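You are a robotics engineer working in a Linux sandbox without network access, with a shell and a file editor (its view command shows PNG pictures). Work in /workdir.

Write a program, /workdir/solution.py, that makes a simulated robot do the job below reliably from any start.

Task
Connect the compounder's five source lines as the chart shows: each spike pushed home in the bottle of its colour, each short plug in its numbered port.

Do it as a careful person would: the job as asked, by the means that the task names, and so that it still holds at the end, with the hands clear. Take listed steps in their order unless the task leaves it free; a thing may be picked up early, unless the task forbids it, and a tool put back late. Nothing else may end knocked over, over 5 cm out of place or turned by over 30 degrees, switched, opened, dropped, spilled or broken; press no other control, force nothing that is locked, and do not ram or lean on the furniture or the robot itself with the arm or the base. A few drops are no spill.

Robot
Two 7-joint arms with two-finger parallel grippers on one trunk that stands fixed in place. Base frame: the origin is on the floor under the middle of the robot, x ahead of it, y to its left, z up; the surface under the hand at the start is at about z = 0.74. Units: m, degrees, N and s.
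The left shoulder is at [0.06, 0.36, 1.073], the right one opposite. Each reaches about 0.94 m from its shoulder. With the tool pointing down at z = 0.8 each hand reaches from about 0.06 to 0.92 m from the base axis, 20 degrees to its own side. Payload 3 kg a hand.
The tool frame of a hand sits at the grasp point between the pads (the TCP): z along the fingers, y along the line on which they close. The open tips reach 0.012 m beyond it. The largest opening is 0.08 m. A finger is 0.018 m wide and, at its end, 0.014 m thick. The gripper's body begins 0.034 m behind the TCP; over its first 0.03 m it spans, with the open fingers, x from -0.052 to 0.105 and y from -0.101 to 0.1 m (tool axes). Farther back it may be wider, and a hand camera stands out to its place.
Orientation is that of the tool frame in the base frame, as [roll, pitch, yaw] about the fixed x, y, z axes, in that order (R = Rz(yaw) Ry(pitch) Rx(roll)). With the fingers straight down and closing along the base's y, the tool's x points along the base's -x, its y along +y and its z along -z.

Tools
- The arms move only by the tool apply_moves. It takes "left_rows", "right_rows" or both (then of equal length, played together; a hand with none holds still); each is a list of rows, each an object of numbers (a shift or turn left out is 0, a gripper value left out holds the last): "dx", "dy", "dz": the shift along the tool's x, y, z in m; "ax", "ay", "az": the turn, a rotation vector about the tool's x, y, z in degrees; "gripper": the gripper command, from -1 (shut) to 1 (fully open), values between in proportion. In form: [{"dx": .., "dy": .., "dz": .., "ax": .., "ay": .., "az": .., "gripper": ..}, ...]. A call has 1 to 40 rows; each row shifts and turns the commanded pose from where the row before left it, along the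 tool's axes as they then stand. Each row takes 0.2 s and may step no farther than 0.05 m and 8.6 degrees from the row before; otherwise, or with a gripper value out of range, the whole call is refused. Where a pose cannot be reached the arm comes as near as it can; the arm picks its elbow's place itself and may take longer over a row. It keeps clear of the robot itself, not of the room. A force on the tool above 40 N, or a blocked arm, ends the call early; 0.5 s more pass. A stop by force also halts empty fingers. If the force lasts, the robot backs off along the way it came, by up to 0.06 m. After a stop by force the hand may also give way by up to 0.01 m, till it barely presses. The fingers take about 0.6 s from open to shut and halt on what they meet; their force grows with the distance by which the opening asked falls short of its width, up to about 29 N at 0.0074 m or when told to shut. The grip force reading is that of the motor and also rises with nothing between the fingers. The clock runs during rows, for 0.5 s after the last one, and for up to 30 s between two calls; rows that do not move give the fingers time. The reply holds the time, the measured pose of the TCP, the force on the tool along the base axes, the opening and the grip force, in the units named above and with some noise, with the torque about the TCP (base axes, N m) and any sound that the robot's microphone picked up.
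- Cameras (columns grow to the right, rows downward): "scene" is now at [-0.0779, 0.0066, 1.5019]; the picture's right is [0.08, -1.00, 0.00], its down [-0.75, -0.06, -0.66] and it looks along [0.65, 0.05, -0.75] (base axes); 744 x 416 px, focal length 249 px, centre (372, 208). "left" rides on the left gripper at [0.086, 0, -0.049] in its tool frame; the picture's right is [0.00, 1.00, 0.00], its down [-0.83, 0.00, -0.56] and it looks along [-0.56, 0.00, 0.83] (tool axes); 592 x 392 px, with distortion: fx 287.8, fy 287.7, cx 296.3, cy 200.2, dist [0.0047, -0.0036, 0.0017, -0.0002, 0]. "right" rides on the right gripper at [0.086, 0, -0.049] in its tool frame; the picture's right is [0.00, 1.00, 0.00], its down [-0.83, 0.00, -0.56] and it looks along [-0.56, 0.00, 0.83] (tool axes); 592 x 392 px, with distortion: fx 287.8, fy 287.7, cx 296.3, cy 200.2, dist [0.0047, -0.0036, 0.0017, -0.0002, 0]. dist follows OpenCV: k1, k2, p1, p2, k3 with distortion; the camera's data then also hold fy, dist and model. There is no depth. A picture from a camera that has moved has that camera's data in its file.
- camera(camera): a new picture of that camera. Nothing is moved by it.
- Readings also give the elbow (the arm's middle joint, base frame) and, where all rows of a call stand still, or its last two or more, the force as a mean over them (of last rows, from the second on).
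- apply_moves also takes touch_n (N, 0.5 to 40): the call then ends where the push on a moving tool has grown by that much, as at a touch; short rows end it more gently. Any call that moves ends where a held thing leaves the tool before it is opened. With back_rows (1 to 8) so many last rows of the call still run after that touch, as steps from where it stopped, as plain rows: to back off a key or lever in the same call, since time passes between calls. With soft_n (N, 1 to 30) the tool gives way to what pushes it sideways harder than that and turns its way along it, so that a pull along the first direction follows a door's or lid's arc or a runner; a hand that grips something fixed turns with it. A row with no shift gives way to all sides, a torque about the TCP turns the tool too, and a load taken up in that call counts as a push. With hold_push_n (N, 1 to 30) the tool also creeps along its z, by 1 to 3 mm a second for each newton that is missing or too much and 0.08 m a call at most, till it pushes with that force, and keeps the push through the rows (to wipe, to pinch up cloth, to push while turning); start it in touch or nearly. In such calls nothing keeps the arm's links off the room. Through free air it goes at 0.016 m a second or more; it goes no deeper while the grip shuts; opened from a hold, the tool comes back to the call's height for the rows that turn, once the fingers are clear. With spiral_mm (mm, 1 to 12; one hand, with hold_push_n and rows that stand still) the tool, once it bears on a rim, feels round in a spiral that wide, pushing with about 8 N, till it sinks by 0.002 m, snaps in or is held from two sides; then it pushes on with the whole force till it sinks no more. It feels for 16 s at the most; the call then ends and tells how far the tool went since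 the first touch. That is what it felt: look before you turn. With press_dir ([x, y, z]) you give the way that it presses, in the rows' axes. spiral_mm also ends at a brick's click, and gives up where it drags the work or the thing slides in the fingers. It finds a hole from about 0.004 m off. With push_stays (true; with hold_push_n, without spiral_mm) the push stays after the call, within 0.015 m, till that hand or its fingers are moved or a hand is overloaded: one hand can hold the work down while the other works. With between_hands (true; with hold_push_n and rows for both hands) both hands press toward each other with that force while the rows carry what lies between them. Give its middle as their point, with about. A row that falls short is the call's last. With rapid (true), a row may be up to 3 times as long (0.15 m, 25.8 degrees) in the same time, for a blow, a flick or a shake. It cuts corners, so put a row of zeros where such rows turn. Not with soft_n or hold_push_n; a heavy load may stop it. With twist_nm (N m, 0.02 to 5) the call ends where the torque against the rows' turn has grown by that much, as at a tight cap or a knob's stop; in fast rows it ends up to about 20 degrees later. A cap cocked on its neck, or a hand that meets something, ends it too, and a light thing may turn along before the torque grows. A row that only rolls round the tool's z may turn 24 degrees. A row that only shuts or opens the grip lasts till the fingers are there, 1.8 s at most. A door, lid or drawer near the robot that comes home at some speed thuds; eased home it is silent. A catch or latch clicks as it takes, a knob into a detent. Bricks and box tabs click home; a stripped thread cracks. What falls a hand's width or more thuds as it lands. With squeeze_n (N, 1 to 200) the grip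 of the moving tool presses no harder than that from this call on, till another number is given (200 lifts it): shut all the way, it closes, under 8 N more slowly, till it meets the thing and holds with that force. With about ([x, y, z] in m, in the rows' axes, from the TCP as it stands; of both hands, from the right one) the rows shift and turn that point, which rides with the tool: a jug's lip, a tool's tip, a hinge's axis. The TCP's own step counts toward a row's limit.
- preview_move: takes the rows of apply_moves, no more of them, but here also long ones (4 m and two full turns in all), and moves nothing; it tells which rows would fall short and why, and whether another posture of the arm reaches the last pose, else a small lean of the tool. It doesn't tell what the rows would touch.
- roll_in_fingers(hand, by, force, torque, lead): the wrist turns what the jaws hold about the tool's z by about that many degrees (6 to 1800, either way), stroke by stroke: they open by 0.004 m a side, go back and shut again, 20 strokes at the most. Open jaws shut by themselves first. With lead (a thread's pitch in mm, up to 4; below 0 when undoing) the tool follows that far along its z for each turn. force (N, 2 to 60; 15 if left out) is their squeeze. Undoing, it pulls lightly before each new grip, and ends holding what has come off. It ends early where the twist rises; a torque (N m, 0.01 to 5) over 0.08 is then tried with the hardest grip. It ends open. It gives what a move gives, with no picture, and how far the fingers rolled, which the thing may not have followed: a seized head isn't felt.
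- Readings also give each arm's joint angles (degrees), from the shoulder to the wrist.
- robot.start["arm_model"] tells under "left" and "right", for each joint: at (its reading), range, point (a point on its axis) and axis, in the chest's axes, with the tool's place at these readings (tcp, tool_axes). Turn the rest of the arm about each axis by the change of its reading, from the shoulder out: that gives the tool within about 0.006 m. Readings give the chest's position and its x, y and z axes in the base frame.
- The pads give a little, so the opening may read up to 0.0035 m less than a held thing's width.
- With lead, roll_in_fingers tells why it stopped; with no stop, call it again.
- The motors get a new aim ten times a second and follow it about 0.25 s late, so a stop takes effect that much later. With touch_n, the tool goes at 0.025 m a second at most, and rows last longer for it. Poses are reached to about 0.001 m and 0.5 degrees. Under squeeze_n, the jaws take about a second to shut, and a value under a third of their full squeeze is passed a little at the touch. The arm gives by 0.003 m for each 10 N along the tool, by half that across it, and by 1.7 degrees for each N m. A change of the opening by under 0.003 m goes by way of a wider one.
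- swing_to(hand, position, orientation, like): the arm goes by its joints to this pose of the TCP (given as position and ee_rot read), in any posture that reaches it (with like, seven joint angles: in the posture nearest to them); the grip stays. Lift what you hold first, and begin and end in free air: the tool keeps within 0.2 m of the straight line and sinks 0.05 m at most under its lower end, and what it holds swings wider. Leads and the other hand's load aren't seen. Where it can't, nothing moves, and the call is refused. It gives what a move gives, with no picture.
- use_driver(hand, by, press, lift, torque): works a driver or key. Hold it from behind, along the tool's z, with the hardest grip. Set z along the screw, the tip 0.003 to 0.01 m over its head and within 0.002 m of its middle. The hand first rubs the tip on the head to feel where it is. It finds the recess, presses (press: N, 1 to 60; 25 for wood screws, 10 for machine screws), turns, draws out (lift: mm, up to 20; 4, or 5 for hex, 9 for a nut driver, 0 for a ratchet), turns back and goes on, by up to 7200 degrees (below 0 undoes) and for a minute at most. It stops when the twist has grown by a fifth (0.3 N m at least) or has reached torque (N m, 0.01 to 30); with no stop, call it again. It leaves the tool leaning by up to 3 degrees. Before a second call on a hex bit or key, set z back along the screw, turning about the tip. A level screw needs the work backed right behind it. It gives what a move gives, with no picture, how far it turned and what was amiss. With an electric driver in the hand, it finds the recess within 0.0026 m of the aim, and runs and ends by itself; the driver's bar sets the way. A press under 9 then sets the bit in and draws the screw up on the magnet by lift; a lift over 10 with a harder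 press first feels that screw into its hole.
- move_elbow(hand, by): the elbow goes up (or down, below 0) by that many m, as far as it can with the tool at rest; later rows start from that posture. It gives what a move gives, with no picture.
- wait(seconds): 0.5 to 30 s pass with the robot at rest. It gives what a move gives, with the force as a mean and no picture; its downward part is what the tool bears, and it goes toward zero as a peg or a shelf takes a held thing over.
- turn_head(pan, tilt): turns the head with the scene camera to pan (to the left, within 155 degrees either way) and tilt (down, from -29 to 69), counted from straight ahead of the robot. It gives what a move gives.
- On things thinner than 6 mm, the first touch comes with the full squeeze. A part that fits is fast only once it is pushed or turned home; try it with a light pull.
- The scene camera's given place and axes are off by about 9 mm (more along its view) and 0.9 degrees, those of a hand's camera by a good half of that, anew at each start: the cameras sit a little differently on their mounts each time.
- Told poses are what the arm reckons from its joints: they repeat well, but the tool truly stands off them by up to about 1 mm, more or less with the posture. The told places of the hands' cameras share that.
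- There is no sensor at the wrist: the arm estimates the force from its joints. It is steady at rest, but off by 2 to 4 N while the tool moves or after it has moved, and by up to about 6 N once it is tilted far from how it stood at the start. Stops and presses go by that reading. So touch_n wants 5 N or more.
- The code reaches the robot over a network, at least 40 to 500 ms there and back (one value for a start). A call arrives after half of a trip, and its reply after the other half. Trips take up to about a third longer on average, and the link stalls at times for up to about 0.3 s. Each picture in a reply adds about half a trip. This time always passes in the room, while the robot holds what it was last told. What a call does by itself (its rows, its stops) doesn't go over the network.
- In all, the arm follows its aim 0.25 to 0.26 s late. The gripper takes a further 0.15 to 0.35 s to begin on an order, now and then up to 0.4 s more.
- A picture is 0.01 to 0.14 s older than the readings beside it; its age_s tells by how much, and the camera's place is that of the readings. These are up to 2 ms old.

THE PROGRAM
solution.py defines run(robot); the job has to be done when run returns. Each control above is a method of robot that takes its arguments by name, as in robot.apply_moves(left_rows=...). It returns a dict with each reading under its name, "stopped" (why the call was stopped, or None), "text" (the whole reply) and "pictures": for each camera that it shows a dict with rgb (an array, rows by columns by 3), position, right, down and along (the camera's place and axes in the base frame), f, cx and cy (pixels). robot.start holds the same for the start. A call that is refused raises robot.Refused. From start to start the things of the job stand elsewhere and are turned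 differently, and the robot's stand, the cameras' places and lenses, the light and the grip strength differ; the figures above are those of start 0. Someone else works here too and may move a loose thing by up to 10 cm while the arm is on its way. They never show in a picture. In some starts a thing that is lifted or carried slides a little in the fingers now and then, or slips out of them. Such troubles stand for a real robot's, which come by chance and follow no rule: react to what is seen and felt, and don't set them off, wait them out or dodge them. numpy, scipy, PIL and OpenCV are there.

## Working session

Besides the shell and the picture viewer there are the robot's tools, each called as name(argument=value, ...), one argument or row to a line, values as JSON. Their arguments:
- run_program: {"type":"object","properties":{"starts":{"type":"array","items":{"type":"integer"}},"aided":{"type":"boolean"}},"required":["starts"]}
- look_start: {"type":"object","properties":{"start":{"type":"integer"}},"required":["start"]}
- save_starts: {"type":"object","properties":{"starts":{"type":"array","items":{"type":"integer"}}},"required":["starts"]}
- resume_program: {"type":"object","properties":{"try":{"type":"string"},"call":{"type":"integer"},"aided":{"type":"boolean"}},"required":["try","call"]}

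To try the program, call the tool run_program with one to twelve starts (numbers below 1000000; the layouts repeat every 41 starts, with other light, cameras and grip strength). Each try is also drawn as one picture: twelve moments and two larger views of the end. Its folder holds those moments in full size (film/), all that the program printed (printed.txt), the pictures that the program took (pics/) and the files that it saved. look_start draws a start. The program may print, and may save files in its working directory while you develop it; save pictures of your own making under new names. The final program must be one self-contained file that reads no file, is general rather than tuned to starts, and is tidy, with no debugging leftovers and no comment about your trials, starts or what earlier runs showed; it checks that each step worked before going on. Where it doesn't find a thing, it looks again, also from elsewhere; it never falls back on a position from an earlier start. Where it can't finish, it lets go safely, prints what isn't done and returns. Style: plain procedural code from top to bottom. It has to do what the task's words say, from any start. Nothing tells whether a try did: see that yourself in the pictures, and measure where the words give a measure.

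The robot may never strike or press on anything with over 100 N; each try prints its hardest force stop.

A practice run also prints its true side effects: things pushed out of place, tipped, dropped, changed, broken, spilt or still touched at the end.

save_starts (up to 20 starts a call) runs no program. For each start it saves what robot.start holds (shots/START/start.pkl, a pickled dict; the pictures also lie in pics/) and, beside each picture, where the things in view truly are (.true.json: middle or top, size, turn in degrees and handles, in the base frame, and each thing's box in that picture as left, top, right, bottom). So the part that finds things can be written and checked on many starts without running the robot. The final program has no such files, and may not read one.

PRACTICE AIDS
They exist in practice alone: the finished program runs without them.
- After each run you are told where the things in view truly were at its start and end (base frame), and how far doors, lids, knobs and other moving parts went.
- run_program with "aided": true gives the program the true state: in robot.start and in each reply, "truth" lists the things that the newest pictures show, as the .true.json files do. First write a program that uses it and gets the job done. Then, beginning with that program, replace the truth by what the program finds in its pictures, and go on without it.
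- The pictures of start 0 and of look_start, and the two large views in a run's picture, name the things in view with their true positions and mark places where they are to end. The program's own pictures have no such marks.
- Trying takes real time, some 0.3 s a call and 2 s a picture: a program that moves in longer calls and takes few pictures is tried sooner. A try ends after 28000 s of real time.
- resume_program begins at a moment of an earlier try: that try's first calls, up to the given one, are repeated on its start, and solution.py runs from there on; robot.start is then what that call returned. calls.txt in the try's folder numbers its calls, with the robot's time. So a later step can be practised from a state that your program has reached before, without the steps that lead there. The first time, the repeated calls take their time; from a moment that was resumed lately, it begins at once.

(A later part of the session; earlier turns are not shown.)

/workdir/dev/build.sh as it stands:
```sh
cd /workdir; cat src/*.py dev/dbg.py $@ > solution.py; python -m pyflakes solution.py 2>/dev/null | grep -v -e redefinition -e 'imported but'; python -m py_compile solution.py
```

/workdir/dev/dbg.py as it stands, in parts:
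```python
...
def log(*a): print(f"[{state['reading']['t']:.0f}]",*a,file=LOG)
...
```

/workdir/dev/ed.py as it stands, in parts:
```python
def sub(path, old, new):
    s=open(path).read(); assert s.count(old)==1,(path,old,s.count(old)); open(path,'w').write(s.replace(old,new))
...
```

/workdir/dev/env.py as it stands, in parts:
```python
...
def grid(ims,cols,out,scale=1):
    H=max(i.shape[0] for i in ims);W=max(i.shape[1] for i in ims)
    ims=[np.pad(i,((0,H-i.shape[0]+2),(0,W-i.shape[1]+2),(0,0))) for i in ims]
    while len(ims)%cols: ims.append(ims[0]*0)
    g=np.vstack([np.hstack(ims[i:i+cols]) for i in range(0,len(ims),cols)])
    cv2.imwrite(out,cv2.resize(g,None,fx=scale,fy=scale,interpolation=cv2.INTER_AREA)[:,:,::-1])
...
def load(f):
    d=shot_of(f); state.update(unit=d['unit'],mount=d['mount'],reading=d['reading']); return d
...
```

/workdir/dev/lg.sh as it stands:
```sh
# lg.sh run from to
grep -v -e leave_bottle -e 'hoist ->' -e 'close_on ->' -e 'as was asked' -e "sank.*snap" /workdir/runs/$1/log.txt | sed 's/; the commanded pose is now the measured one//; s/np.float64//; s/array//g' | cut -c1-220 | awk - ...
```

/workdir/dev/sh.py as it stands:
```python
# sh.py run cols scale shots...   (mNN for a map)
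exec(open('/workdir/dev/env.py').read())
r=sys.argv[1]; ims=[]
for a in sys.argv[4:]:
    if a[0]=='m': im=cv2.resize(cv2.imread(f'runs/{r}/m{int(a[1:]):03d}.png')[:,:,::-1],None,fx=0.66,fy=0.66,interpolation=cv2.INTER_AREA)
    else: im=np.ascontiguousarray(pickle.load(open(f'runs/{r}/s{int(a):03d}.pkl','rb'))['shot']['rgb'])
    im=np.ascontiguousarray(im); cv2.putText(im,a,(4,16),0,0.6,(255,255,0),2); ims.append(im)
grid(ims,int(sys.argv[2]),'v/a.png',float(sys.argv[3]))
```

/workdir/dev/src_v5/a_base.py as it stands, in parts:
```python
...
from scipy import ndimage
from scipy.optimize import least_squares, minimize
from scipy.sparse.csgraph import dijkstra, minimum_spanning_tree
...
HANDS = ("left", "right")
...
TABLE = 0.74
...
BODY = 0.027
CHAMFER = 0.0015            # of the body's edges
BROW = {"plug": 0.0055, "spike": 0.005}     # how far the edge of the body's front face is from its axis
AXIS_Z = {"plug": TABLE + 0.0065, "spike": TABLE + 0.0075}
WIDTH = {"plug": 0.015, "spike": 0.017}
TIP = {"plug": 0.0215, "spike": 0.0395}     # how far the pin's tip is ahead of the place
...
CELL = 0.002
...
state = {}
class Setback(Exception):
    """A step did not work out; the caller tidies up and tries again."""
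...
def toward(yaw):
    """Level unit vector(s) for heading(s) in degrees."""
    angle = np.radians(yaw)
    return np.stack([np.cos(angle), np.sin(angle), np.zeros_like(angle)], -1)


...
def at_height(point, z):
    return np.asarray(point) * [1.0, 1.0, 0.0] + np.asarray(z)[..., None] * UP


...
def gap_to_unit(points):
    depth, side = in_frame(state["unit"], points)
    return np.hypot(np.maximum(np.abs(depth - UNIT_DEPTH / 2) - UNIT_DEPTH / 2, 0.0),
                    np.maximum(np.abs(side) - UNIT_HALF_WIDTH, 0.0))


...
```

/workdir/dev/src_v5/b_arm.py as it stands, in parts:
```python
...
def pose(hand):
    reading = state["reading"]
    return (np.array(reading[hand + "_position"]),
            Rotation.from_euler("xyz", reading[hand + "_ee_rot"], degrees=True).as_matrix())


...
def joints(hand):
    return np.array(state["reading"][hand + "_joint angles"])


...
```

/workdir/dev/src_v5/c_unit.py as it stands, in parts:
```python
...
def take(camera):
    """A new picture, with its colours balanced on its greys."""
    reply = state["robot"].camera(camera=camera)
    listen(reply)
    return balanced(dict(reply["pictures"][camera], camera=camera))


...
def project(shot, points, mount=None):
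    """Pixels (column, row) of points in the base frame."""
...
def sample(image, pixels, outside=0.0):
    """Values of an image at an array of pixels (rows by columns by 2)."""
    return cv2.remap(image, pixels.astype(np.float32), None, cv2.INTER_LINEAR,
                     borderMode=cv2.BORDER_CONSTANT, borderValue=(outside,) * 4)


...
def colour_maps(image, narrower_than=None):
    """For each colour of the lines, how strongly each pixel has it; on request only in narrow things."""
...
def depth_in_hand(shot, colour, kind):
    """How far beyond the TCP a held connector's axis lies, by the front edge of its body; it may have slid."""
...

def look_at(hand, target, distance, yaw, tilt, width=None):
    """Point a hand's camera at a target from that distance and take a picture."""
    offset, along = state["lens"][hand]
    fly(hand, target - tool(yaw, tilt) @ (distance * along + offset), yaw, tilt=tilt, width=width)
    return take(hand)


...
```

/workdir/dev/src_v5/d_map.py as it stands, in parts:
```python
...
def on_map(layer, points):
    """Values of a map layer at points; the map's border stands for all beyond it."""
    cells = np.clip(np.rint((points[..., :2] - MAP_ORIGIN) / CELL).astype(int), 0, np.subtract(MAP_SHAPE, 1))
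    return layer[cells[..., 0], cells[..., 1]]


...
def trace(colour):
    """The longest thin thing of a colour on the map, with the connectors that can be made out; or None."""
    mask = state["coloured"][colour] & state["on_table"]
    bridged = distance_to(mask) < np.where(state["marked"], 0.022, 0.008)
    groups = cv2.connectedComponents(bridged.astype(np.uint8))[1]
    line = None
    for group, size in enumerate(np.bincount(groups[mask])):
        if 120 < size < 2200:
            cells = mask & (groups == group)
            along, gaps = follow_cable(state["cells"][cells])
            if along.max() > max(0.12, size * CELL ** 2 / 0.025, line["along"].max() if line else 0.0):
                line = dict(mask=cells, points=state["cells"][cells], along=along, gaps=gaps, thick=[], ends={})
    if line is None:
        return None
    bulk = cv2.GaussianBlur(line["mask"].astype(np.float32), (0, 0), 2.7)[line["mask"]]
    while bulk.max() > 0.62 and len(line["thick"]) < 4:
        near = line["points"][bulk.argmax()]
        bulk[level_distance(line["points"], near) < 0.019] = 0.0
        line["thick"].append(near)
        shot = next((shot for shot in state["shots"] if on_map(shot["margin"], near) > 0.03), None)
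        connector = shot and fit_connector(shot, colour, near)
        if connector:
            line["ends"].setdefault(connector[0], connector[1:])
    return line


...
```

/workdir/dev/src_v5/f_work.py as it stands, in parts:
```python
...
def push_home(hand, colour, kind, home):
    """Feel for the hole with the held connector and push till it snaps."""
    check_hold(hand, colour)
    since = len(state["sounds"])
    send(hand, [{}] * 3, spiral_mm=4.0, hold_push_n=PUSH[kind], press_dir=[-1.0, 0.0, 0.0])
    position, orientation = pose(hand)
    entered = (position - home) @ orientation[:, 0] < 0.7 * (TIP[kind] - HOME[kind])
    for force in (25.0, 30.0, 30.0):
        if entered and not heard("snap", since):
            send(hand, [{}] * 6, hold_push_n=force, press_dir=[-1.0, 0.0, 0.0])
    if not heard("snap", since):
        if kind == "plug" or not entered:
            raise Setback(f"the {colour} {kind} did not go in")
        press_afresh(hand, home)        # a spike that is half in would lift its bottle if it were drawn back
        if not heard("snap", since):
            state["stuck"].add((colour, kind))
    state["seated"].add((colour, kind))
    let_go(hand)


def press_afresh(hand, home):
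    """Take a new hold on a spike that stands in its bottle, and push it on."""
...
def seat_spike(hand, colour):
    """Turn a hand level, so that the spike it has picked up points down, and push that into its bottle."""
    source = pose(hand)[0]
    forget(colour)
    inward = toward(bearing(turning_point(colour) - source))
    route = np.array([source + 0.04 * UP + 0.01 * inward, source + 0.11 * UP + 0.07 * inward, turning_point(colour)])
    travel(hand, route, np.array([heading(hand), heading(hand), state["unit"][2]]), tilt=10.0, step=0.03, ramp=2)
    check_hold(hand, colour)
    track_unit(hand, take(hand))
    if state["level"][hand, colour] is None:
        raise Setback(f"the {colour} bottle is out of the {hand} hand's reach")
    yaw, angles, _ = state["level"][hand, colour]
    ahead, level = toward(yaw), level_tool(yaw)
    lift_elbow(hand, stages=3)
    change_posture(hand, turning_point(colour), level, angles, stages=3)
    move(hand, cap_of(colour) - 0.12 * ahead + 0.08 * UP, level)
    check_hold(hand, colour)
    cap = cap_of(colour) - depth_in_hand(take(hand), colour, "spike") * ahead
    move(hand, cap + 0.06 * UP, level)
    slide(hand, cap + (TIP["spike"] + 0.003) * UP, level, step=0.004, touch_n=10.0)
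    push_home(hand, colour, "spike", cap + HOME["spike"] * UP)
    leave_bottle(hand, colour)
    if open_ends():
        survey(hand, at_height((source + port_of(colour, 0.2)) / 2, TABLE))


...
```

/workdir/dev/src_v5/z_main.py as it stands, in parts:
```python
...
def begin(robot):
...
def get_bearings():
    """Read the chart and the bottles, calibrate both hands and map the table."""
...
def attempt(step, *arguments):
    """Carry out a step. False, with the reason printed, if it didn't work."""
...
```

View /workdir/v/a.png

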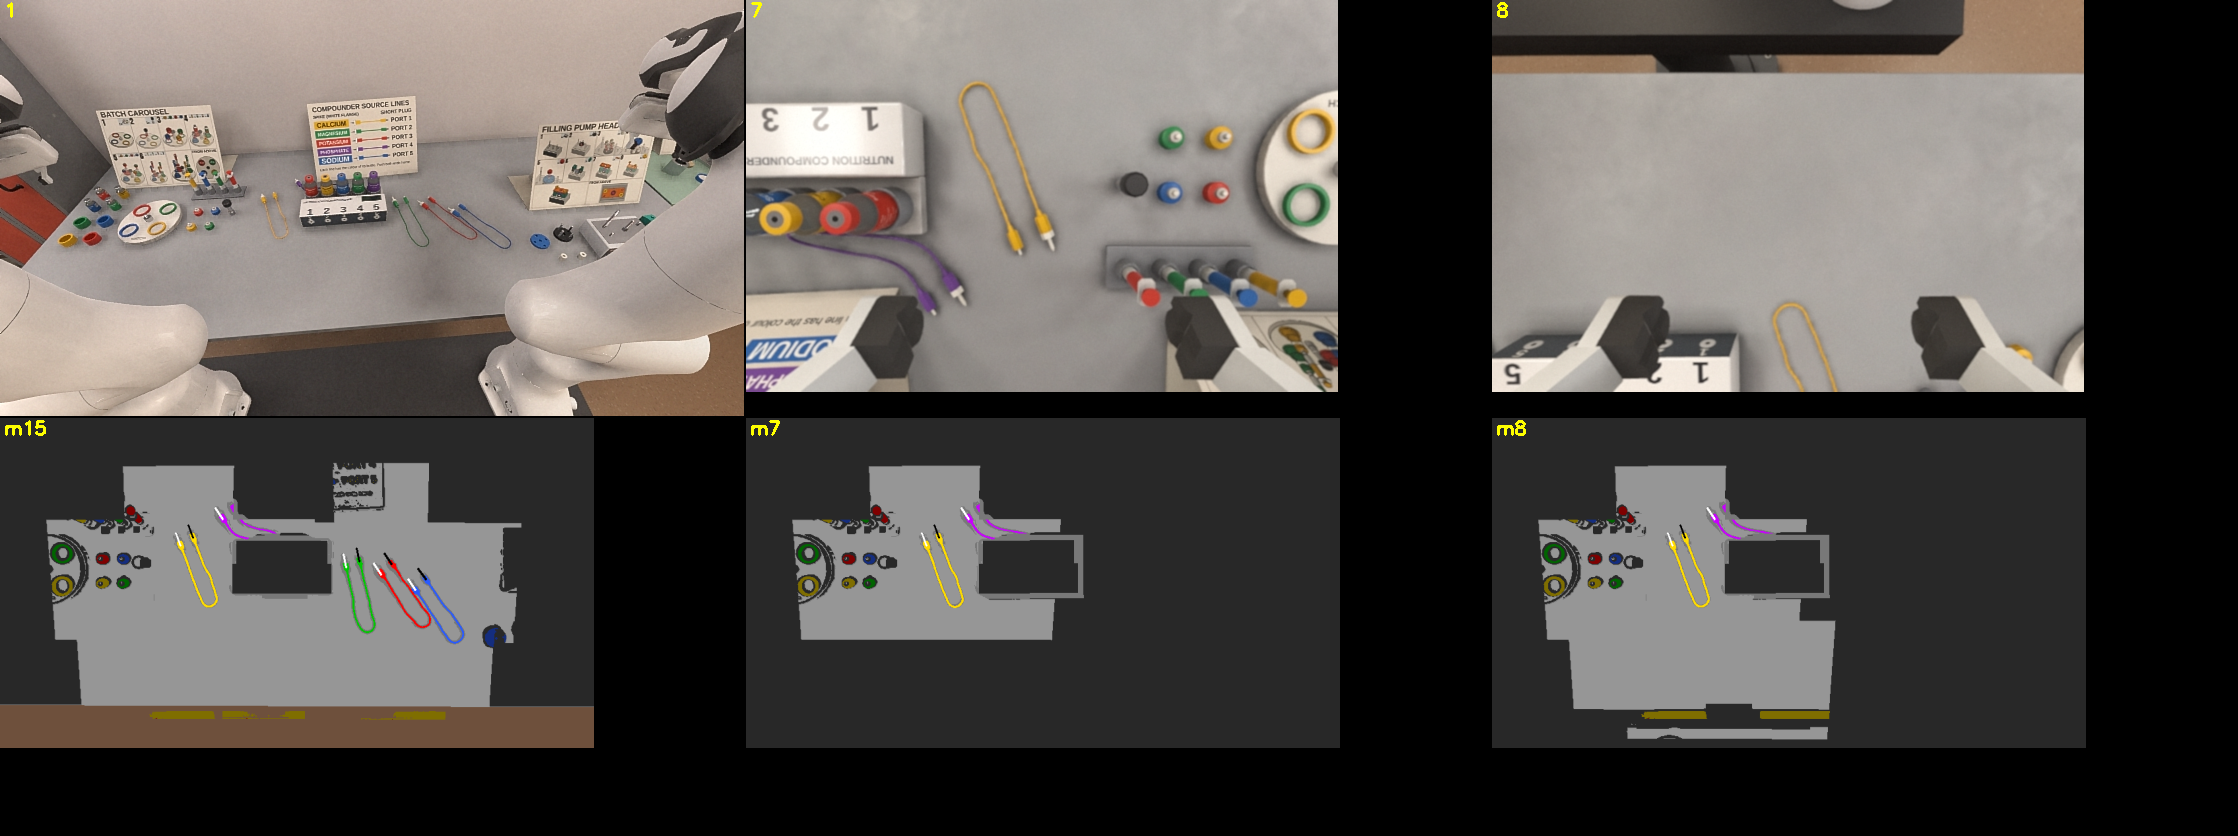

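```bash
cd /workdir && sh dev/lg.sh 033_start52 | grep -n -A3 -e 'yellow' | head -90; python dev/sh.py 033_start52 2 1.3 7 m15
```

```text
50:[396] work_on yellow plug
51:[396] shift_line yellow plug
52:[396]   FAIL in shift_line Setback the yellow line cannot be taken where it lies [ 0.6732 -0.457   1.0535] [-12.1  37.    7.   65.3  -7.1 108.   -5.7] 0.0798
53:[396]   SETBACK in g ('yellow', 'plug')
54-[396] tidy_up
55-[398] check_seats
56-(40) [401]    housing 0.99 [ 0.8 -0. ] 0.0
--
58:(41) (42) (43) (44) [420] work_on yellow plug
59:[420] shift_line yellow plug
60:[420]   FAIL in shift_line Setback the yellow line cannot be taken where it lies [0.3998 0.1941 1.0538] [-12.8 -12.3  31.7 130.7  14.7  89.3  12.6] 0.08
61:[420]   SETBACK in g ('yellow', 'plug')
62-[420] tidy_up
63-[423] check_seats
64-(45) [425]    housing 0.98 [ 0.8 -0. ] 0.0
--
66:(46) (47) (48) (49) [444] work_on yellow plug
67:[444] shift_line yellow plug
68:[444]   FAIL in shift_line Setback the yellow line cannot be taken where it lies [ 0.4008 -0.2456  1.055 ] [  1.2 -13.3  12.4 133.2   9.3  89.5  10.1] 0.0798
69:[444]   SETBACK in g ('yellow', 'plug')
70-[444] tidy_up
71-[446] check_seats
72-(50) [448]    housing 0.99 [0. 0.] 0.0
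--
74:(51) (52) (53) (54) [468] work_on yellow plug
75:[468] shift_line yellow plug
76:[468]   FAIL in shift_line Setback the yellow line cannot be taken where it lies [0.3991 0.1961 1.0524] [-17.8 -13.1  36.2 130.9  15.5  89.5  11.1] 0.08
77:[468]   SETBACK in g ('yellow', 'plug')
78-[468] tidy_up
79-[471] check_seats
80-(55) [474]    housing 0.99 [0. 0.] 0.0
--
82:(56) (57) (58) (59) [494] work_on yellow plug
83:[494] shift_line yellow plug
84-(60) [505]    grasp left [0.6866 0.3391] 105 0.044 
85-[516]    closed 0.0027 0.7532
86-[516]    cable_route -> (([0.35  , 0.28  , 1.2375]), ([0.7475, 0.28  , 0.77  ]), (90.0))
87:(61) (62) [543] work_on yellow plug
88:[543] shift_line yellow plug
89-(63) [549]    grasp left [0.5744 0.3601] 60 0.022 
90-[558]    closed 0.0024 0.7535
91-[558]    cable_route -> (([0.545 , 0.2313, 1.1425]), ([0.3937, 0.4933, 0.77  ]), (390.0))
92:(64) [578] work_on yellow plug
93-(65) [585]    grasp left [0.5265 0.3089] -80 0.023 err 0.2 1.7 0 z 0.749 tilt 98
94-[592]    closed 0.0133 0.7534
95-[592]    route [0.3579 0.2996 1.22  ] 289.0 spike at [0.3514 0.3185]
--
97:[618]    pushed yellow plug [-0.0004 -0.0006  0.0001] ['heard: snap'] 8
98-(67) (68) [626]    landed [-0.022  0.023] 0 graspable
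99-[626] work_on blue spike
100-(69) [637]    grasp right [ 0.4583 -0.4695] -94 0.025 err 0.4 0.5 0 z 0.747 tilt 90
--
126:(84) [890] work_on yellow spike
127-(85) [905]    grasp right [0.3364 0.291 ] 110 0.025 err -0.1 -0.9 0 z 0.747 tilt 90
128-[911]    closed 0.0156 0.7542
129-(86) [916]    housing 0.85 [0. 0.] 0.0
--
131:[932]    pushed yellow spike [ 0.0015  0.0002 -0.0009] ['heard: snap'] 5
132-[957] check_seats
133-(88) [958]    housing 0.87 [0. 0.] 0.0
```

View /workdir/v/a.png

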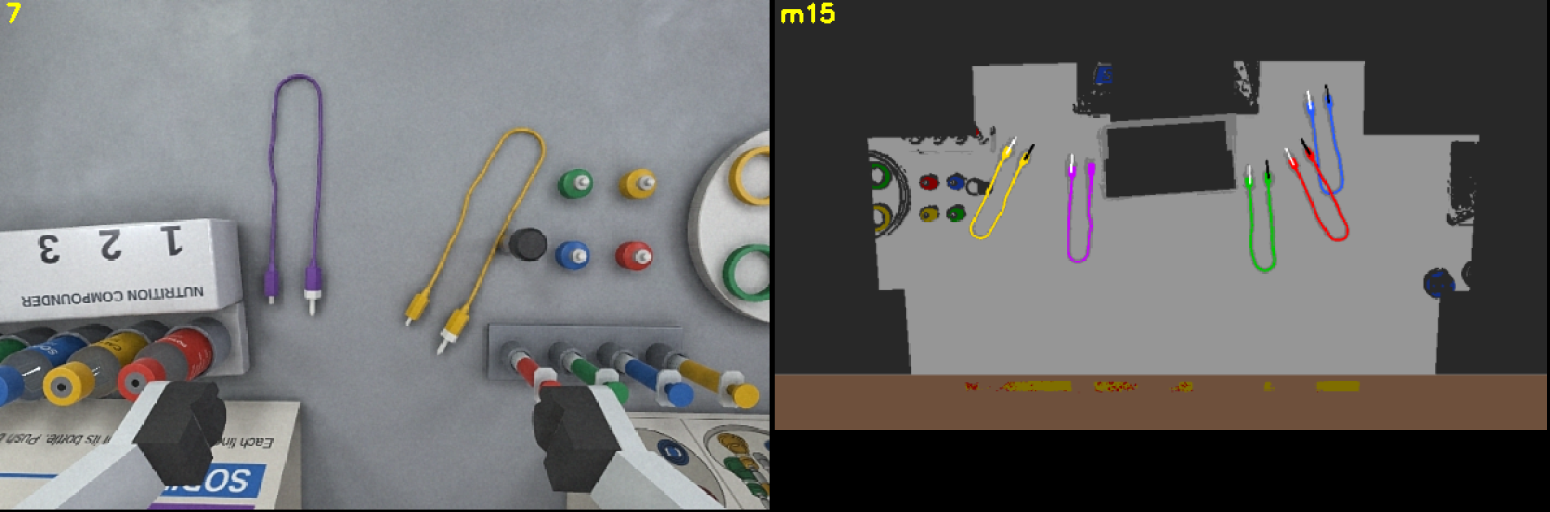

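```bash
cd /workdir && cat > /tmp/e.py <<'E'
exec(open('/workdir/dev/ed.py').read())
sub('src/a_base.py','from scipy.optimize import least_squares, minimize','from scipy.optimize import least_squares')
sub('src/a_base.py','''AXIS_Z = {''','''FLANK = 0.0225              # how long the shaded side of a spike's body looks
AXIS_Z = {''')
sub('src/c_unit.py','''def look_at(hand''','''def pivot_in_hand(shot, colour, depth):
    """By how many degrees a held spike's tip has swung toward the hand, by where its body's shaded side ends."""
    position, orientation = pose(shot["camera"])
    pivots, across = np.meshgrid(np.arange(-25.0, 45.0, 0.5), np.linspace(-0.002, 0.002, 5))
    along, deeper, _ = np.moveaxis(FLANK * toward(pivots), -1, 0)
    edge = np.stack([CHAMFER - BODY / 2 + along, across, depth - BROW["spike"] + deeper], -1)
    image = sample(shot["image"], project(shot, position + edge @ orientation.T))
    brightening = ndimage.gaussian_filter1d(np.log(image.max(2).mean(0) + 0.02), 3.0, order=1)
    strength = colour_maps(image)[colour].min(0)
    on_body = ndimage.minimum_filter1d(strength, 9) > 0.5 * np.median(strength)
    return pivots[0, (brightening * on_body).argmax()]


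def spike_tip_depth(hand, colour):
    """How far beyond the TCP the tip of a held spike lies, if that is still fit to be pushed in."""
    shot = take(hand)
    depth = depth_in_hand(shot, colour, "spike")
    pivot = pivot_in_hand(shot, colour, depth)
    if not -22.0 < pivot < 11.0:
        raise Setback(f"the {colour} spike has turned in the fingers")
    return depth - (TIP["spike"] - BODY / 2) * np.sin(np.radians(max(pivot, 0.0)))


def look_at(hand''')
sub('src/f_work.py','''depth_in_hand(take(hand), colour, "spike") * ahead''','''spike_tip_depth(hand, colour) * ahead''')
sub('src/f_work.py','''        press_afresh(hand, home)        # a spike''','''        spike_tip_depth(hand, colour)
        press_afresh(hand, home)        # a spike''')
sub('src/d_map.py','size * CELL ** 2 / 0.025','size * CELL ** 2 / 0.02')
E
python /tmp/e.py
python - <<'E'
import pickle,glob
seen={}
for f in ['runs/033_start52/s001.pkl','runs/033_start52/s007.pkl','runs/033_start52/s014.pkl','runs/033_start56/s007.pkl']:
    for t in pickle.load(open('/workdir/'+f,'rb'))['truth']:
        if (f[:16],t['name']) not in seen: seen[f[:16],t['name']]=1; print(f[9:16],t['name'],t.get('centre'),t.get('size'),t.get('yaw'))
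E
ls dev/e*.py; cat dev/e20.py | head -30; cat dev/restore.py
```

```text
start52 red source line [0.622, -0.382, 0.744] None None
start52 red line spike [0.73, -0.303, 0.747] [0.017, 0.015, 0.052] -64.0
start52 red line plug [0.744, -0.345, 0.747] [0.015, 0.013, 0.035] -62.0
start52 yellow source line [0.628, 0.389, 0.743] None None
start52 yellow line spike [0.755, 0.35, 0.747] [0.017, 0.015, 0.052] -120.0
start52 yellow line plug [0.731, 0.313, 0.746] [0.015, 0.013, 0.035] -120.0
start52 blue source line [0.736, -0.389, 0.743] None None
start52 blue line spike [0.859, -0.347, 0.747] [0.017, 0.015, 0.052] -81.0
start52 blue line plug [0.865, -0.391, 0.746] [0.015, 0.013, 0.035] -81.0
start52 green source line [0.56, -0.236, 0.743] None None
start52 green line spike [0.688, -0.206, 0.747] [0.017, 0.015, 0.052] -87.0
start52 green line plug [0.688, -0.25, 0.746] [0.015, 0.013, 0.035] -87.0
start52 purple source line [0.582, 0.188, 0.743] None None
start52 purple line spike [0.712, 0.206, 0.747] [0.017, 0.015, 0.052] -92.0
start52 purple line plug [0.708, 0.162, 0.746] [0.015, 0.013, 0.035] -92.0
start52 pump rotor [0.455, -0.742, 0.759] [0.058, 0.058, 0.038] -70.0
start52 red syringe [0.775, 0.415, 0.797] [0.03, 0.019, 0.098] 0.0
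start52 phosphate bottle [0.779, -0.129, 0.814] [0.044, 0.044, 0.104] -86.0
start52 magnesium bottle [0.775, -0.073, 0.814] [0.044, 0.044, 0.104] -86.0
start52 red vial cup [0.575, 0.855, 0.752] [0.042, 0.042, 0.024] 90.0
start52 batch carousel [0.64, 0.69, 0.764] [0.2, 0.2, 0.048] -90.0
start56 red source line [0.544, -0.341, 0.743] None None
start56 red line spike [0.636, -0.248, 0.747] [0.017, 0.015, 0.052] -55.0
start56 red line plug [0.66, -0.285, 0.746] [0.015, 0.013, 0.035] -55.0
start56 yellow source line [0.615, 0.291, 0.743] None None
start56 yellow line spike [0.728, 0.359, 0.747] [0.017, 0.015, 0.052] -69.0
start56 yellow line plug [0.741, 0.317, 0.746] [0.015, 0.013, 0.035] -69.0
start56 blue source line [0.498, -0.445, 0.743] None None
start56 blue line spike [0.591, -0.352, 0.747] [0.017, 0.015, 0.052] -55.0
start56 blue line plug [0.614, -0.389, 0.746] [0.015, 0.013, 0.035] -55.0
start56 green source line [0.539, -0.196, 0.743] None None
start56 green line spike [0.661, -0.146, 0.747] [0.017, 0.015, 0.052] -77.0
start56 green line plug [0.668, -0.189, 0.746] [0.015, 0.013, 0.035] -77.0
start56 purple source line [0.746, 0.122, 0.764] None None
start56 purple line spike [0.807, 0.234, 0.747] [0.017, 0.015, 0.052] -59.0
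start56 purple line plug [0.828, 0.195, 0.746] [0.015, 0.013, 0.035] -59.0
start56 red syringe [0.775, 0.465, 0.797] [0.03, 0.019, 0.098] 0.0
dev/e1.py
dev/e10.py
dev/e11.py
dev/e12.py
dev/e13.py
dev/e14.py
dev/e15.py
dev/e16.py
dev/e17.py
dev/e18.py
dev/e19.py
dev/e2.py
dev/e20.py
dev/e3.py
dev/e4.py
dev/e5.py
dev/e6.py
dev/e7.py
dev/e8.py
dev/e9.py
dev/ed.py
dev/env.py
def run(robot):
    d=restore(robot,14,'/workdir/runs/033_start55/s061.pkl'); state['chart']=['yellow','green','red','purple','blue']; state['held']='spike'
    hand,colour='right','yellow'
    yaw=bearing(pose(hand)[1][:,2]); ahead, level = toward(yaw), level_tool(yaw)
    global send
    s0=send
    def send(h,rows,**k):
        r=s0(h,rows,**k); take(h)
        log(k,pose(h)[0],r[h+'_force'],opening(h),r['stopped'],[l for l in r['text'].splitlines() if ':' not in l[:24]][:3],[(t['centre'],t.get('tilt')) for t in state['truth'] or [] if t['name'] in('yellow line spike','calcium bottle')])
        return r
    cap = cap_of(colour) - 0.00775 * ahead
    move(hand, cap + 0.06 * UP, level)
    slide(hand, cap + (TIP["spike"] + 0.003) * UP, level, step=0.004, touch_n=10.0)
    push_home(hand, colour, "spike", cap + HOME["spike"] * UP)
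def restore(robot,lay,pk):
    st=pickle.load(open(f'/workdir/shots/{lay}/start.pkl','rb'))
    class R: start=st
    begin(R); state['robot']=robot; state['reading']=robot.start
    d=pickle.load(open(pk,'rb')); state.update(unit=d['unit'],mount=d['mount'],seated=d['seated'],hand=d['shot']['camera'],bottles=['red','yellow','blue','green','purple'])
    state['units']={h:d['unit'] for h in HANDS}
    return d
```

```bash
cd /workdir && python - <<'E'
import pickle,glob,json
seen={}
for f in sorted(glob.glob('/workdir/runs/033_start52/s0*.pkl'))[:60]+sorted(glob.glob('/workdir/runs/033_start56/s0*.pkl'))[:60]:
    for t in pickle.load(open(f,'rb'))['truth']:
        if t['name'] not in seen and 'line' not in t['name']: seen[t['name']]=1; print(f[18:25],t['name'],t.get('centre'),t.get('size'))
E
cat > dev/e21.py <<'E'
def run(robot):
    begin(robot); get_bearings()
    def crowd(c):
        l=state['lines'][c]; return min(on_map(state['room'],l['points']).min(),gap_to_unit(l['points']).min()*3)
    log({c:round(float(crowd(c)),3) for c in state['lines']})
    c=min(state['lines'],key=crowd); m=state['lines'][c]['points'].mean(0); log(c,m)
    for d in ((0,0),(0,0.18),(0,-0.18),(-0.18,0),(0.1,0.1),(0.1,-0.1)):
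        p=at_height(m+[*d,0],TABLE); p[0]=min(p[0],0.86)
        attempt(survey,HANDS[int(p[1]<0)],p); log(d,pose(state['hand'])[0],joints(state['hand']))
E
sh dev/build.sh dev/e21.py
```

```text
start52 pump rotor [0.455, -0.742, 0.759] [0.058, 0.058, 0.038]
start52 nutrition compounder [0.727, -0.019, 0.771] [0.3, 0.16, 0.062]
start52 sodium bottle [0.771, -0.016, 0.814] [0.044, 0.044, 0.104]
start52 calcium bottle [0.767, 0.041, 0.814] [0.044, 0.044, 0.104]
start52 magnesium bottle [0.775, -0.073, 0.814] [0.044, 0.044, 0.104]
start52 red syringe [0.775, 0.415, 0.797] [0.03, 0.019, 0.098]
start52 pump roller [0.365, -0.75, 0.75] [0.018, 0.018, 0.02]
start52 pump drive [0.415, -0.89, 0.811] [0.17, 0.12, 0.142]
start52 potassium bottle [0.764, 0.098, 0.814] [0.044, 0.044, 0.104]
start52 phosphate bottle [0.779, -0.129, 0.814] [0.044, 0.044, 0.104]
start52 red vial cup [0.575, 0.855, 0.752] [0.042, 0.042, 0.024]
start52 batch carousel [0.64, 0.69, 0.764] [0.2, 0.2, 0.048]
start52 blue vial cup [0.653, 0.855, 0.752] [0.042, 0.042, 0.024]
start52 yellow vial adapter [0.6, 0.535, 0.754] [0.029, 0.029, 0.029]
start52 rotor disc [0.435, -0.652, 0.744] [0.058, 0.058, 0.009]
start52 carrying knob [0.66, 0.41, 0.773] [0.03, 0.03, 0.066]
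start52 green vial adapter [0.6, 0.473, 0.754] [0.029, 0.029, 0.029]
```

run_program(
  starts=[11,15],
  aided=true,
)

```text
start 11: the program ran to its end; ended at 100 s after 52 calls; force stops 0; side effects: none; picture: runs/035_start11/film.png
truly, at the start (base frame, m): red source line middle [0.622, -0.382, 0.744]; red line spike middle [0.73, -0.303, 0.747], turned -64.0 degrees; red line plug middle [0.744, -0.345, 0.747], turned -62.0 degrees; yellow source line middle [0.628, 0.389, 0.743]; yellow line spike middle [0.755, 0.35, 0.747], turned -120.0 degrees; yellow line plug middle [0.731, 0.313, 0.746], turned -120.0 degrees; blue source line middle [0.736, -0.389, 0.743]; blue line spike middle [0.859, -0.347, 0.747], turned -81.0 degrees; blue line plug middle [0.865, -0.391, 0.746], turned -81.0 degrees; green source line middle [0.56, -0.236, 0.743]; green line spike middle [0.688, -0.206, 0.747], turned -87.0 degrees; green line plug middle [0.688, -0.25, 0.746], turned -87.0 degrees; purple source line middle [0.582, 0.188, 0.743]; purple line spike middle [0.712, 0.206, 0.747], turned -92.0 degrees; purple line plug middle [0.708, 0.162, 0.746], turned -92.0 degrees; potassium bottle middle [0.764, 0.098, 0.814], turned -86.0 degrees
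truly, at the end (base frame, m): red source line middle [0.622, -0.382, 0.744]; red line spike middle [0.73, -0.303, 0.747], turned -64.0 degrees; red line plug middle [0.744, -0.345, 0.747], turned -62.0 degrees; yellow source line middle [0.628, 0.389, 0.743]; yellow line spike middle [0.755, 0.35, 0.747], turned -120.0 degrees; yellow line plug middle [0.731, 0.313, 0.746], turned -120.0 degrees; blue source line middle [0.736, -0.389, 0.743]; blue line spike middle [0.859, -0.347, 0.747], turned -81.0 degrees; blue line plug middle [0.865, -0.391, 0.746], turned -81.0 degrees; green source line middle [0.56, -0.236, 0.743]; green line spike middle [0.688, -0.206, 0.747], turned -87.0 degrees; purple source line middle [0.582, 0.188, 0.743]; purple line spike middle [0.712, 0.206, 0.747], turned -92.0 degrees; purple line plug middle [0.708, 0.162, 0.746], turned -92.0 degrees; red syringe middle [0.775, 0.415, 0.797], turned 0.0 degrees; potassium bottle middle [0.764, 0.098, 0.814], turned -86.0 degrees

start 15: the program ran to its end; ended at 104 s after 54 calls; force stops 0; side effects: none; picture: runs/035_start15/film.png
truly, at the start (base frame, m): red source line middle [0.544, -0.341, 0.743]; red line spike middle [0.637, -0.248, 0.747], turned -55.0 degrees; red line plug middle [0.66, -0.285, 0.746], turned -55.0 degrees; yellow source line middle [0.615, 0.291, 0.743]; yellow line spike middle [0.728, 0.359, 0.747], turned -69.0 degrees; yellow line plug middle [0.741, 0.317, 0.746], turned -69.0 degrees; blue source line middle [0.498, -0.444, 0.743]; blue line spike middle [0.591, -0.351, 0.747], turned -55.0 degrees; blue line plug middle [0.614, -0.389, 0.746], turned -55.0 degrees; green source line middle [0.54, -0.196, 0.743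]; green line spike middle [0.661, -0.145, 0.747], turned -77.0 degrees; green line plug middle [0.668, -0.189, 0.746], turned -77.0 degrees; purple source line middle [0.746, 0.123, 0.764]; purple line spike middle [0.807, 0.234, 0.747], turned -59.0 degrees; purple line plug middle [0.828, 0.195, 0.746], turned -59.0 degrees; potassium bottle middle [0.691, 0.159, 0.814], turned -90.0 degrees
truly, at the end (base frame, m): red source line middle [0.544, -0.341, 0.743]; red line spike middle [0.637, -0.248, 0.747], turned -55.0 degrees; red line plug middle [0.66, -0.285, 0.746], turned -55.0 degrees; yellow source line middle [0.615, 0.291, 0.743]; yellow line spike middle [0.728, 0.359, 0.747], turned -69.0 degrees; yellow line plug middle [0.741, 0.317, 0.746], turned -69.0 degrees; blue source line middle [0.498, -0.444, 0.743]; blue line spike middle [0.591, -0.351, 0.747], turned -55.0 degrees; blue line plug middle [0.614, -0.389, 0.746], turned -55.0 degrees; green source line middle [0.54, -0.196, 0.743]; green line spike middle [0.661, -0.145, 0.747], turned -77.0 degrees; green line plug middle [0.668, -0.189, 0.746], turned -77.0 degrees; purple source line middle [0.746, 0.123, 0.764]; purple line spike middle [0.807, 0.234, 0.747], turned -59.0 degrees; purple line plug middle [0.828, 0.195, 0.746], turned -59.0 degrees; calcium bottle middle [0.691, 0.102, 0.814], turned -90.0 degrees
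```

```bash
cd /workdir; cat runs/035_start15/log.txt | tail -14; python dev/sh.py 035_start15 3 1.0 16 17 18 19 20 21 m21; cp v/a.png v/b.png; tail -14 runs/035_start11/log.txt; python dev/sh.py 035_start11 3 1.0 16 17 18 19 20 21 m21
```

```text
[56] {'red': 0.142, 'yellow': 0.051, 'green': 0.036, 'blue': 0.056, 'purple': 0.006}
[56] purple [0.7691 0.1765 0.743 ]
[68]    shot 16 left
[68] (0, 0) [0.7353 0.1761 1.0549] [  4.4  53.8  23.4  38.4 -11.8 109.   19.8]
[71]    shot 17 left
[71] (0, 0.18) [0.735  0.3557 1.0511] [-11.4  43.   20.2  57.4 -11.3 101.7   5.8]
[82]    shot 18 right
[82] (0, -0.18) [ 0.6786 -0.0041  1.0391] [15.9 41.5 20.6 62.9 -8.1 86.3 33.8]
[94]    shot 19 left
[94] (-0.18, 0) [0.6094 0.1766 1.0528] [-10.1  28.9  32.9  83.9  -3.8  99.   23.8]
[99]    shot 20 left
[99] (0.1, 0.1) [0.7734 0.2731 1.0406] [ -7.7  45.4  25.4  57.  -15.5  90.9  13.3]
[104]    shot 21 left
[104] (0.1, -0.1) [0.7467 0.077  1.0302] [  6.1  47.   28.2  57.6 -18.2  84.   29.8]
[66] {'red': 0.105, 'yellow': 0.0, 'green': 0.025, 'blue': 0.086, 'purple': 0.024}
[66] yellow [0.6566 0.3751 0.743 ]
[78]    shot 16 left
[78] (0, 0) [0.6769 0.3755 1.0545] [-13.6  36.7  18.8  67.2  -9.2 107.5   4.2]
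[82]    shot 17 left
[82] (0, 0.18) [0.6777 0.5519 1.0528] [-21.3  44.4  12.3  53.5 -14.7 112.4 -12.2]
[87]    shot 18 left
[87] (0, -0.18) [0.676  0.1968 1.0524] [ -0.4  41.9  21.8  59.8  -5.  108.8  19.5]
[91]    shot 19 left
[91] (-0.18, 0) [0.4977 0.3733 1.0536] [-18.1   0.9  16.8 117.6  -1.   91.3  -1. ]
[95]    shot 20 left
[95] (0.1, 0.1) [0.7215 0.4738 1.0507] [-17.8  40.8  15.   60.  -11.3 100.4  -4.7]
[100]    shot 21 left
[100] (0.1, -0.1) [0.7222 0.2745 1.0511] [-4.6 40.2 18.3 61.6 -7.8 99.6 11.7]
```

View /workdir/v/b.png

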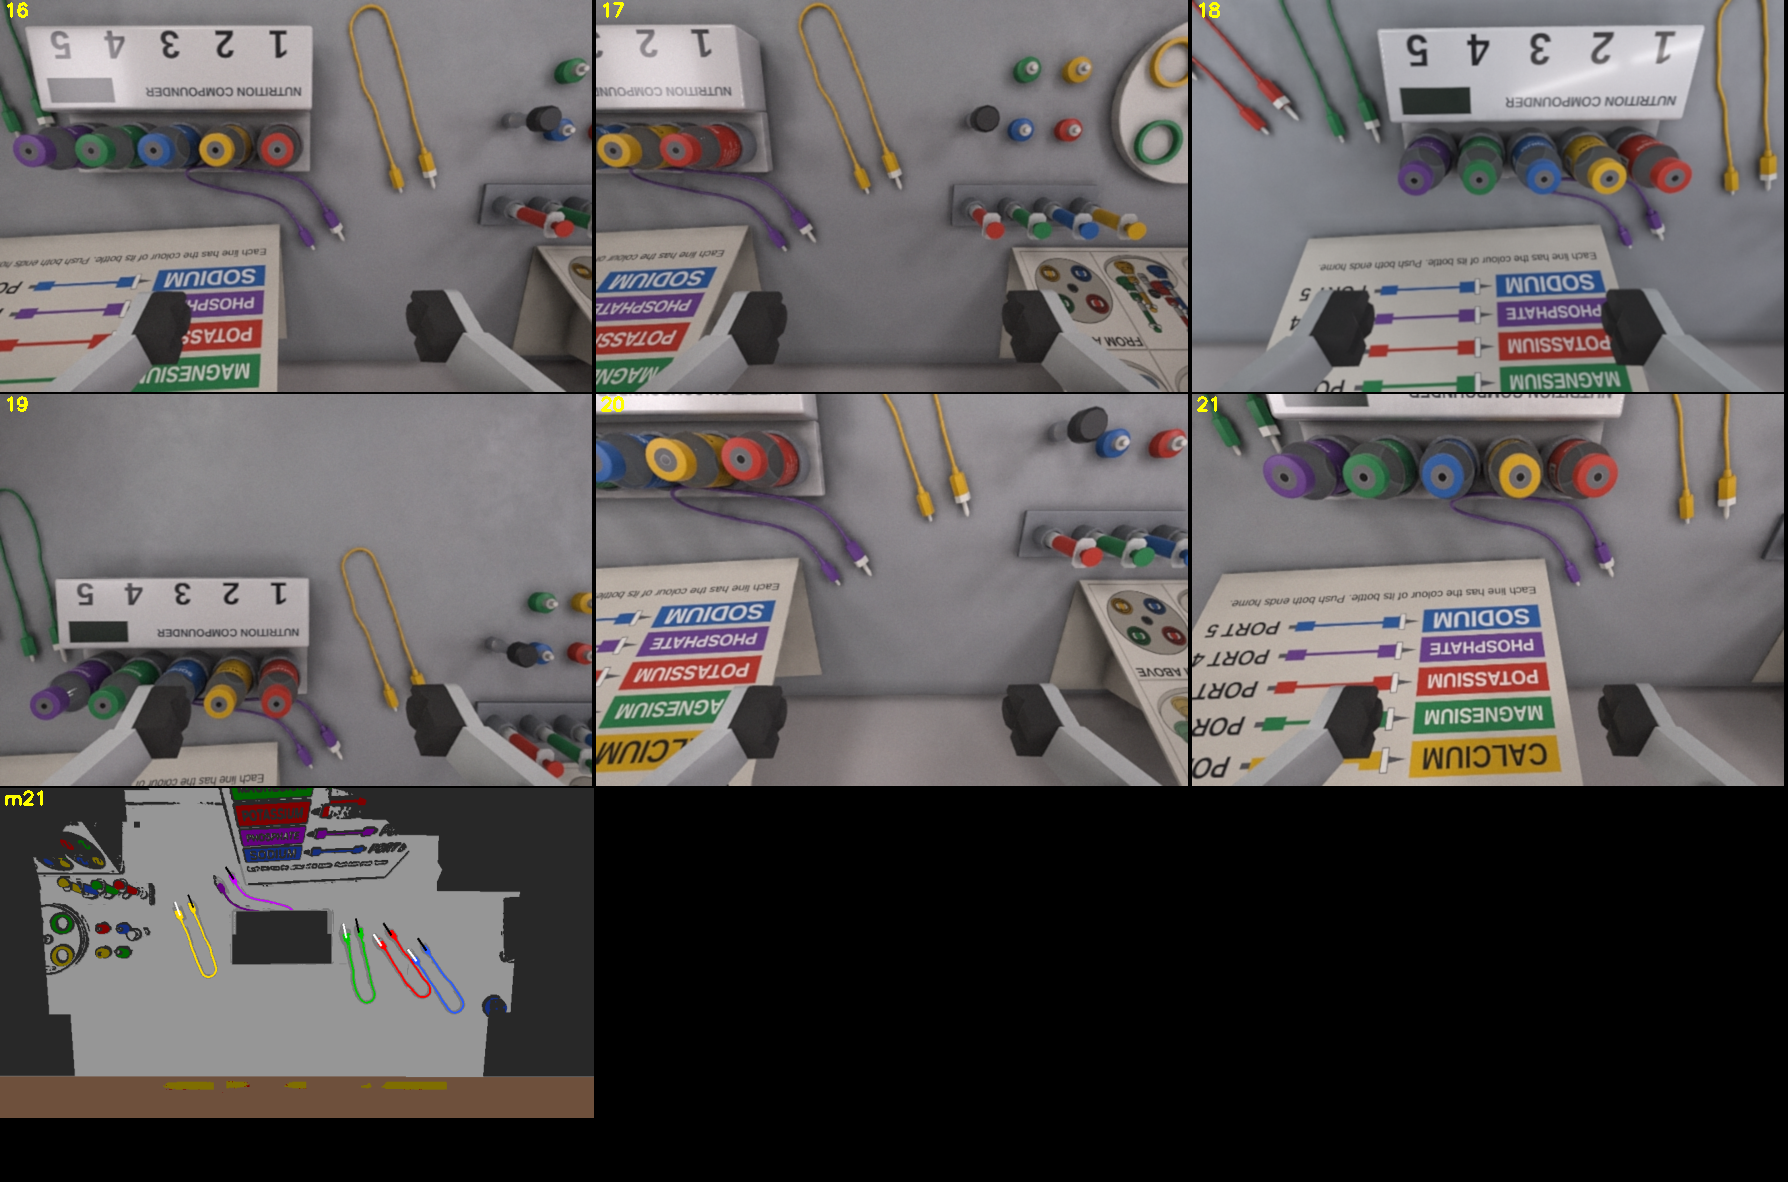

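View /workdir/v/a.png

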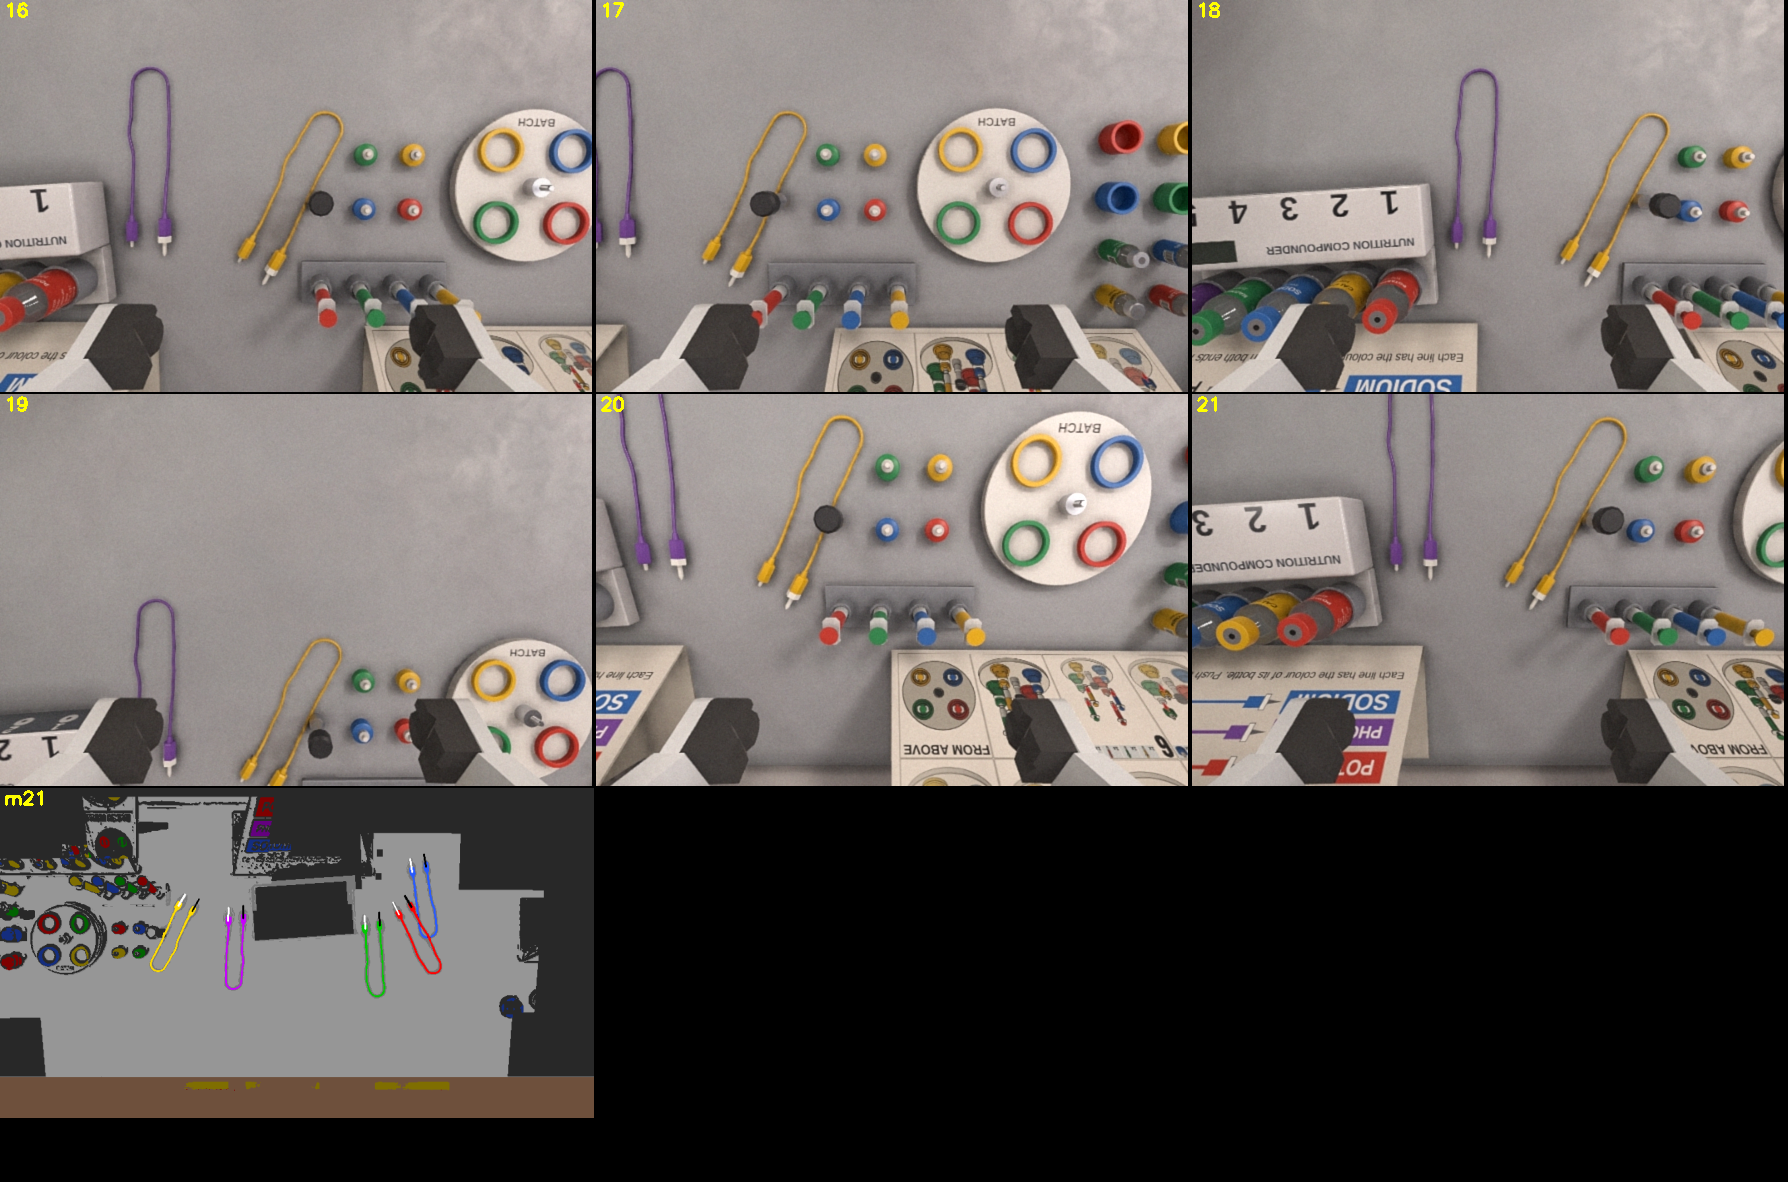

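```bash
cd /workdir && python - <<'E'
exec(open('dev/env.py').read())
ims=[]
for n,(x,y) in ((16,(110,90)),(17,(0,90)),(18,(290,100)),(19,(110,230)),(20,(0,10)),(21,(200,10))):
    im=pickle.load(open(f'runs/035_start15/s{n:03d}.pkl','rb'))['shot']['rgb']
    ims.append(cv2.resize(np.clip(im[y:y+150,x:x+200]*1.4,0,255).astype(np.uint8),None,fx=3,fy=3,interpolation=cv2.INTER_CUBIC))
grid(ims,3,'v/a.png',1)
E
```

```text
(no output)
```

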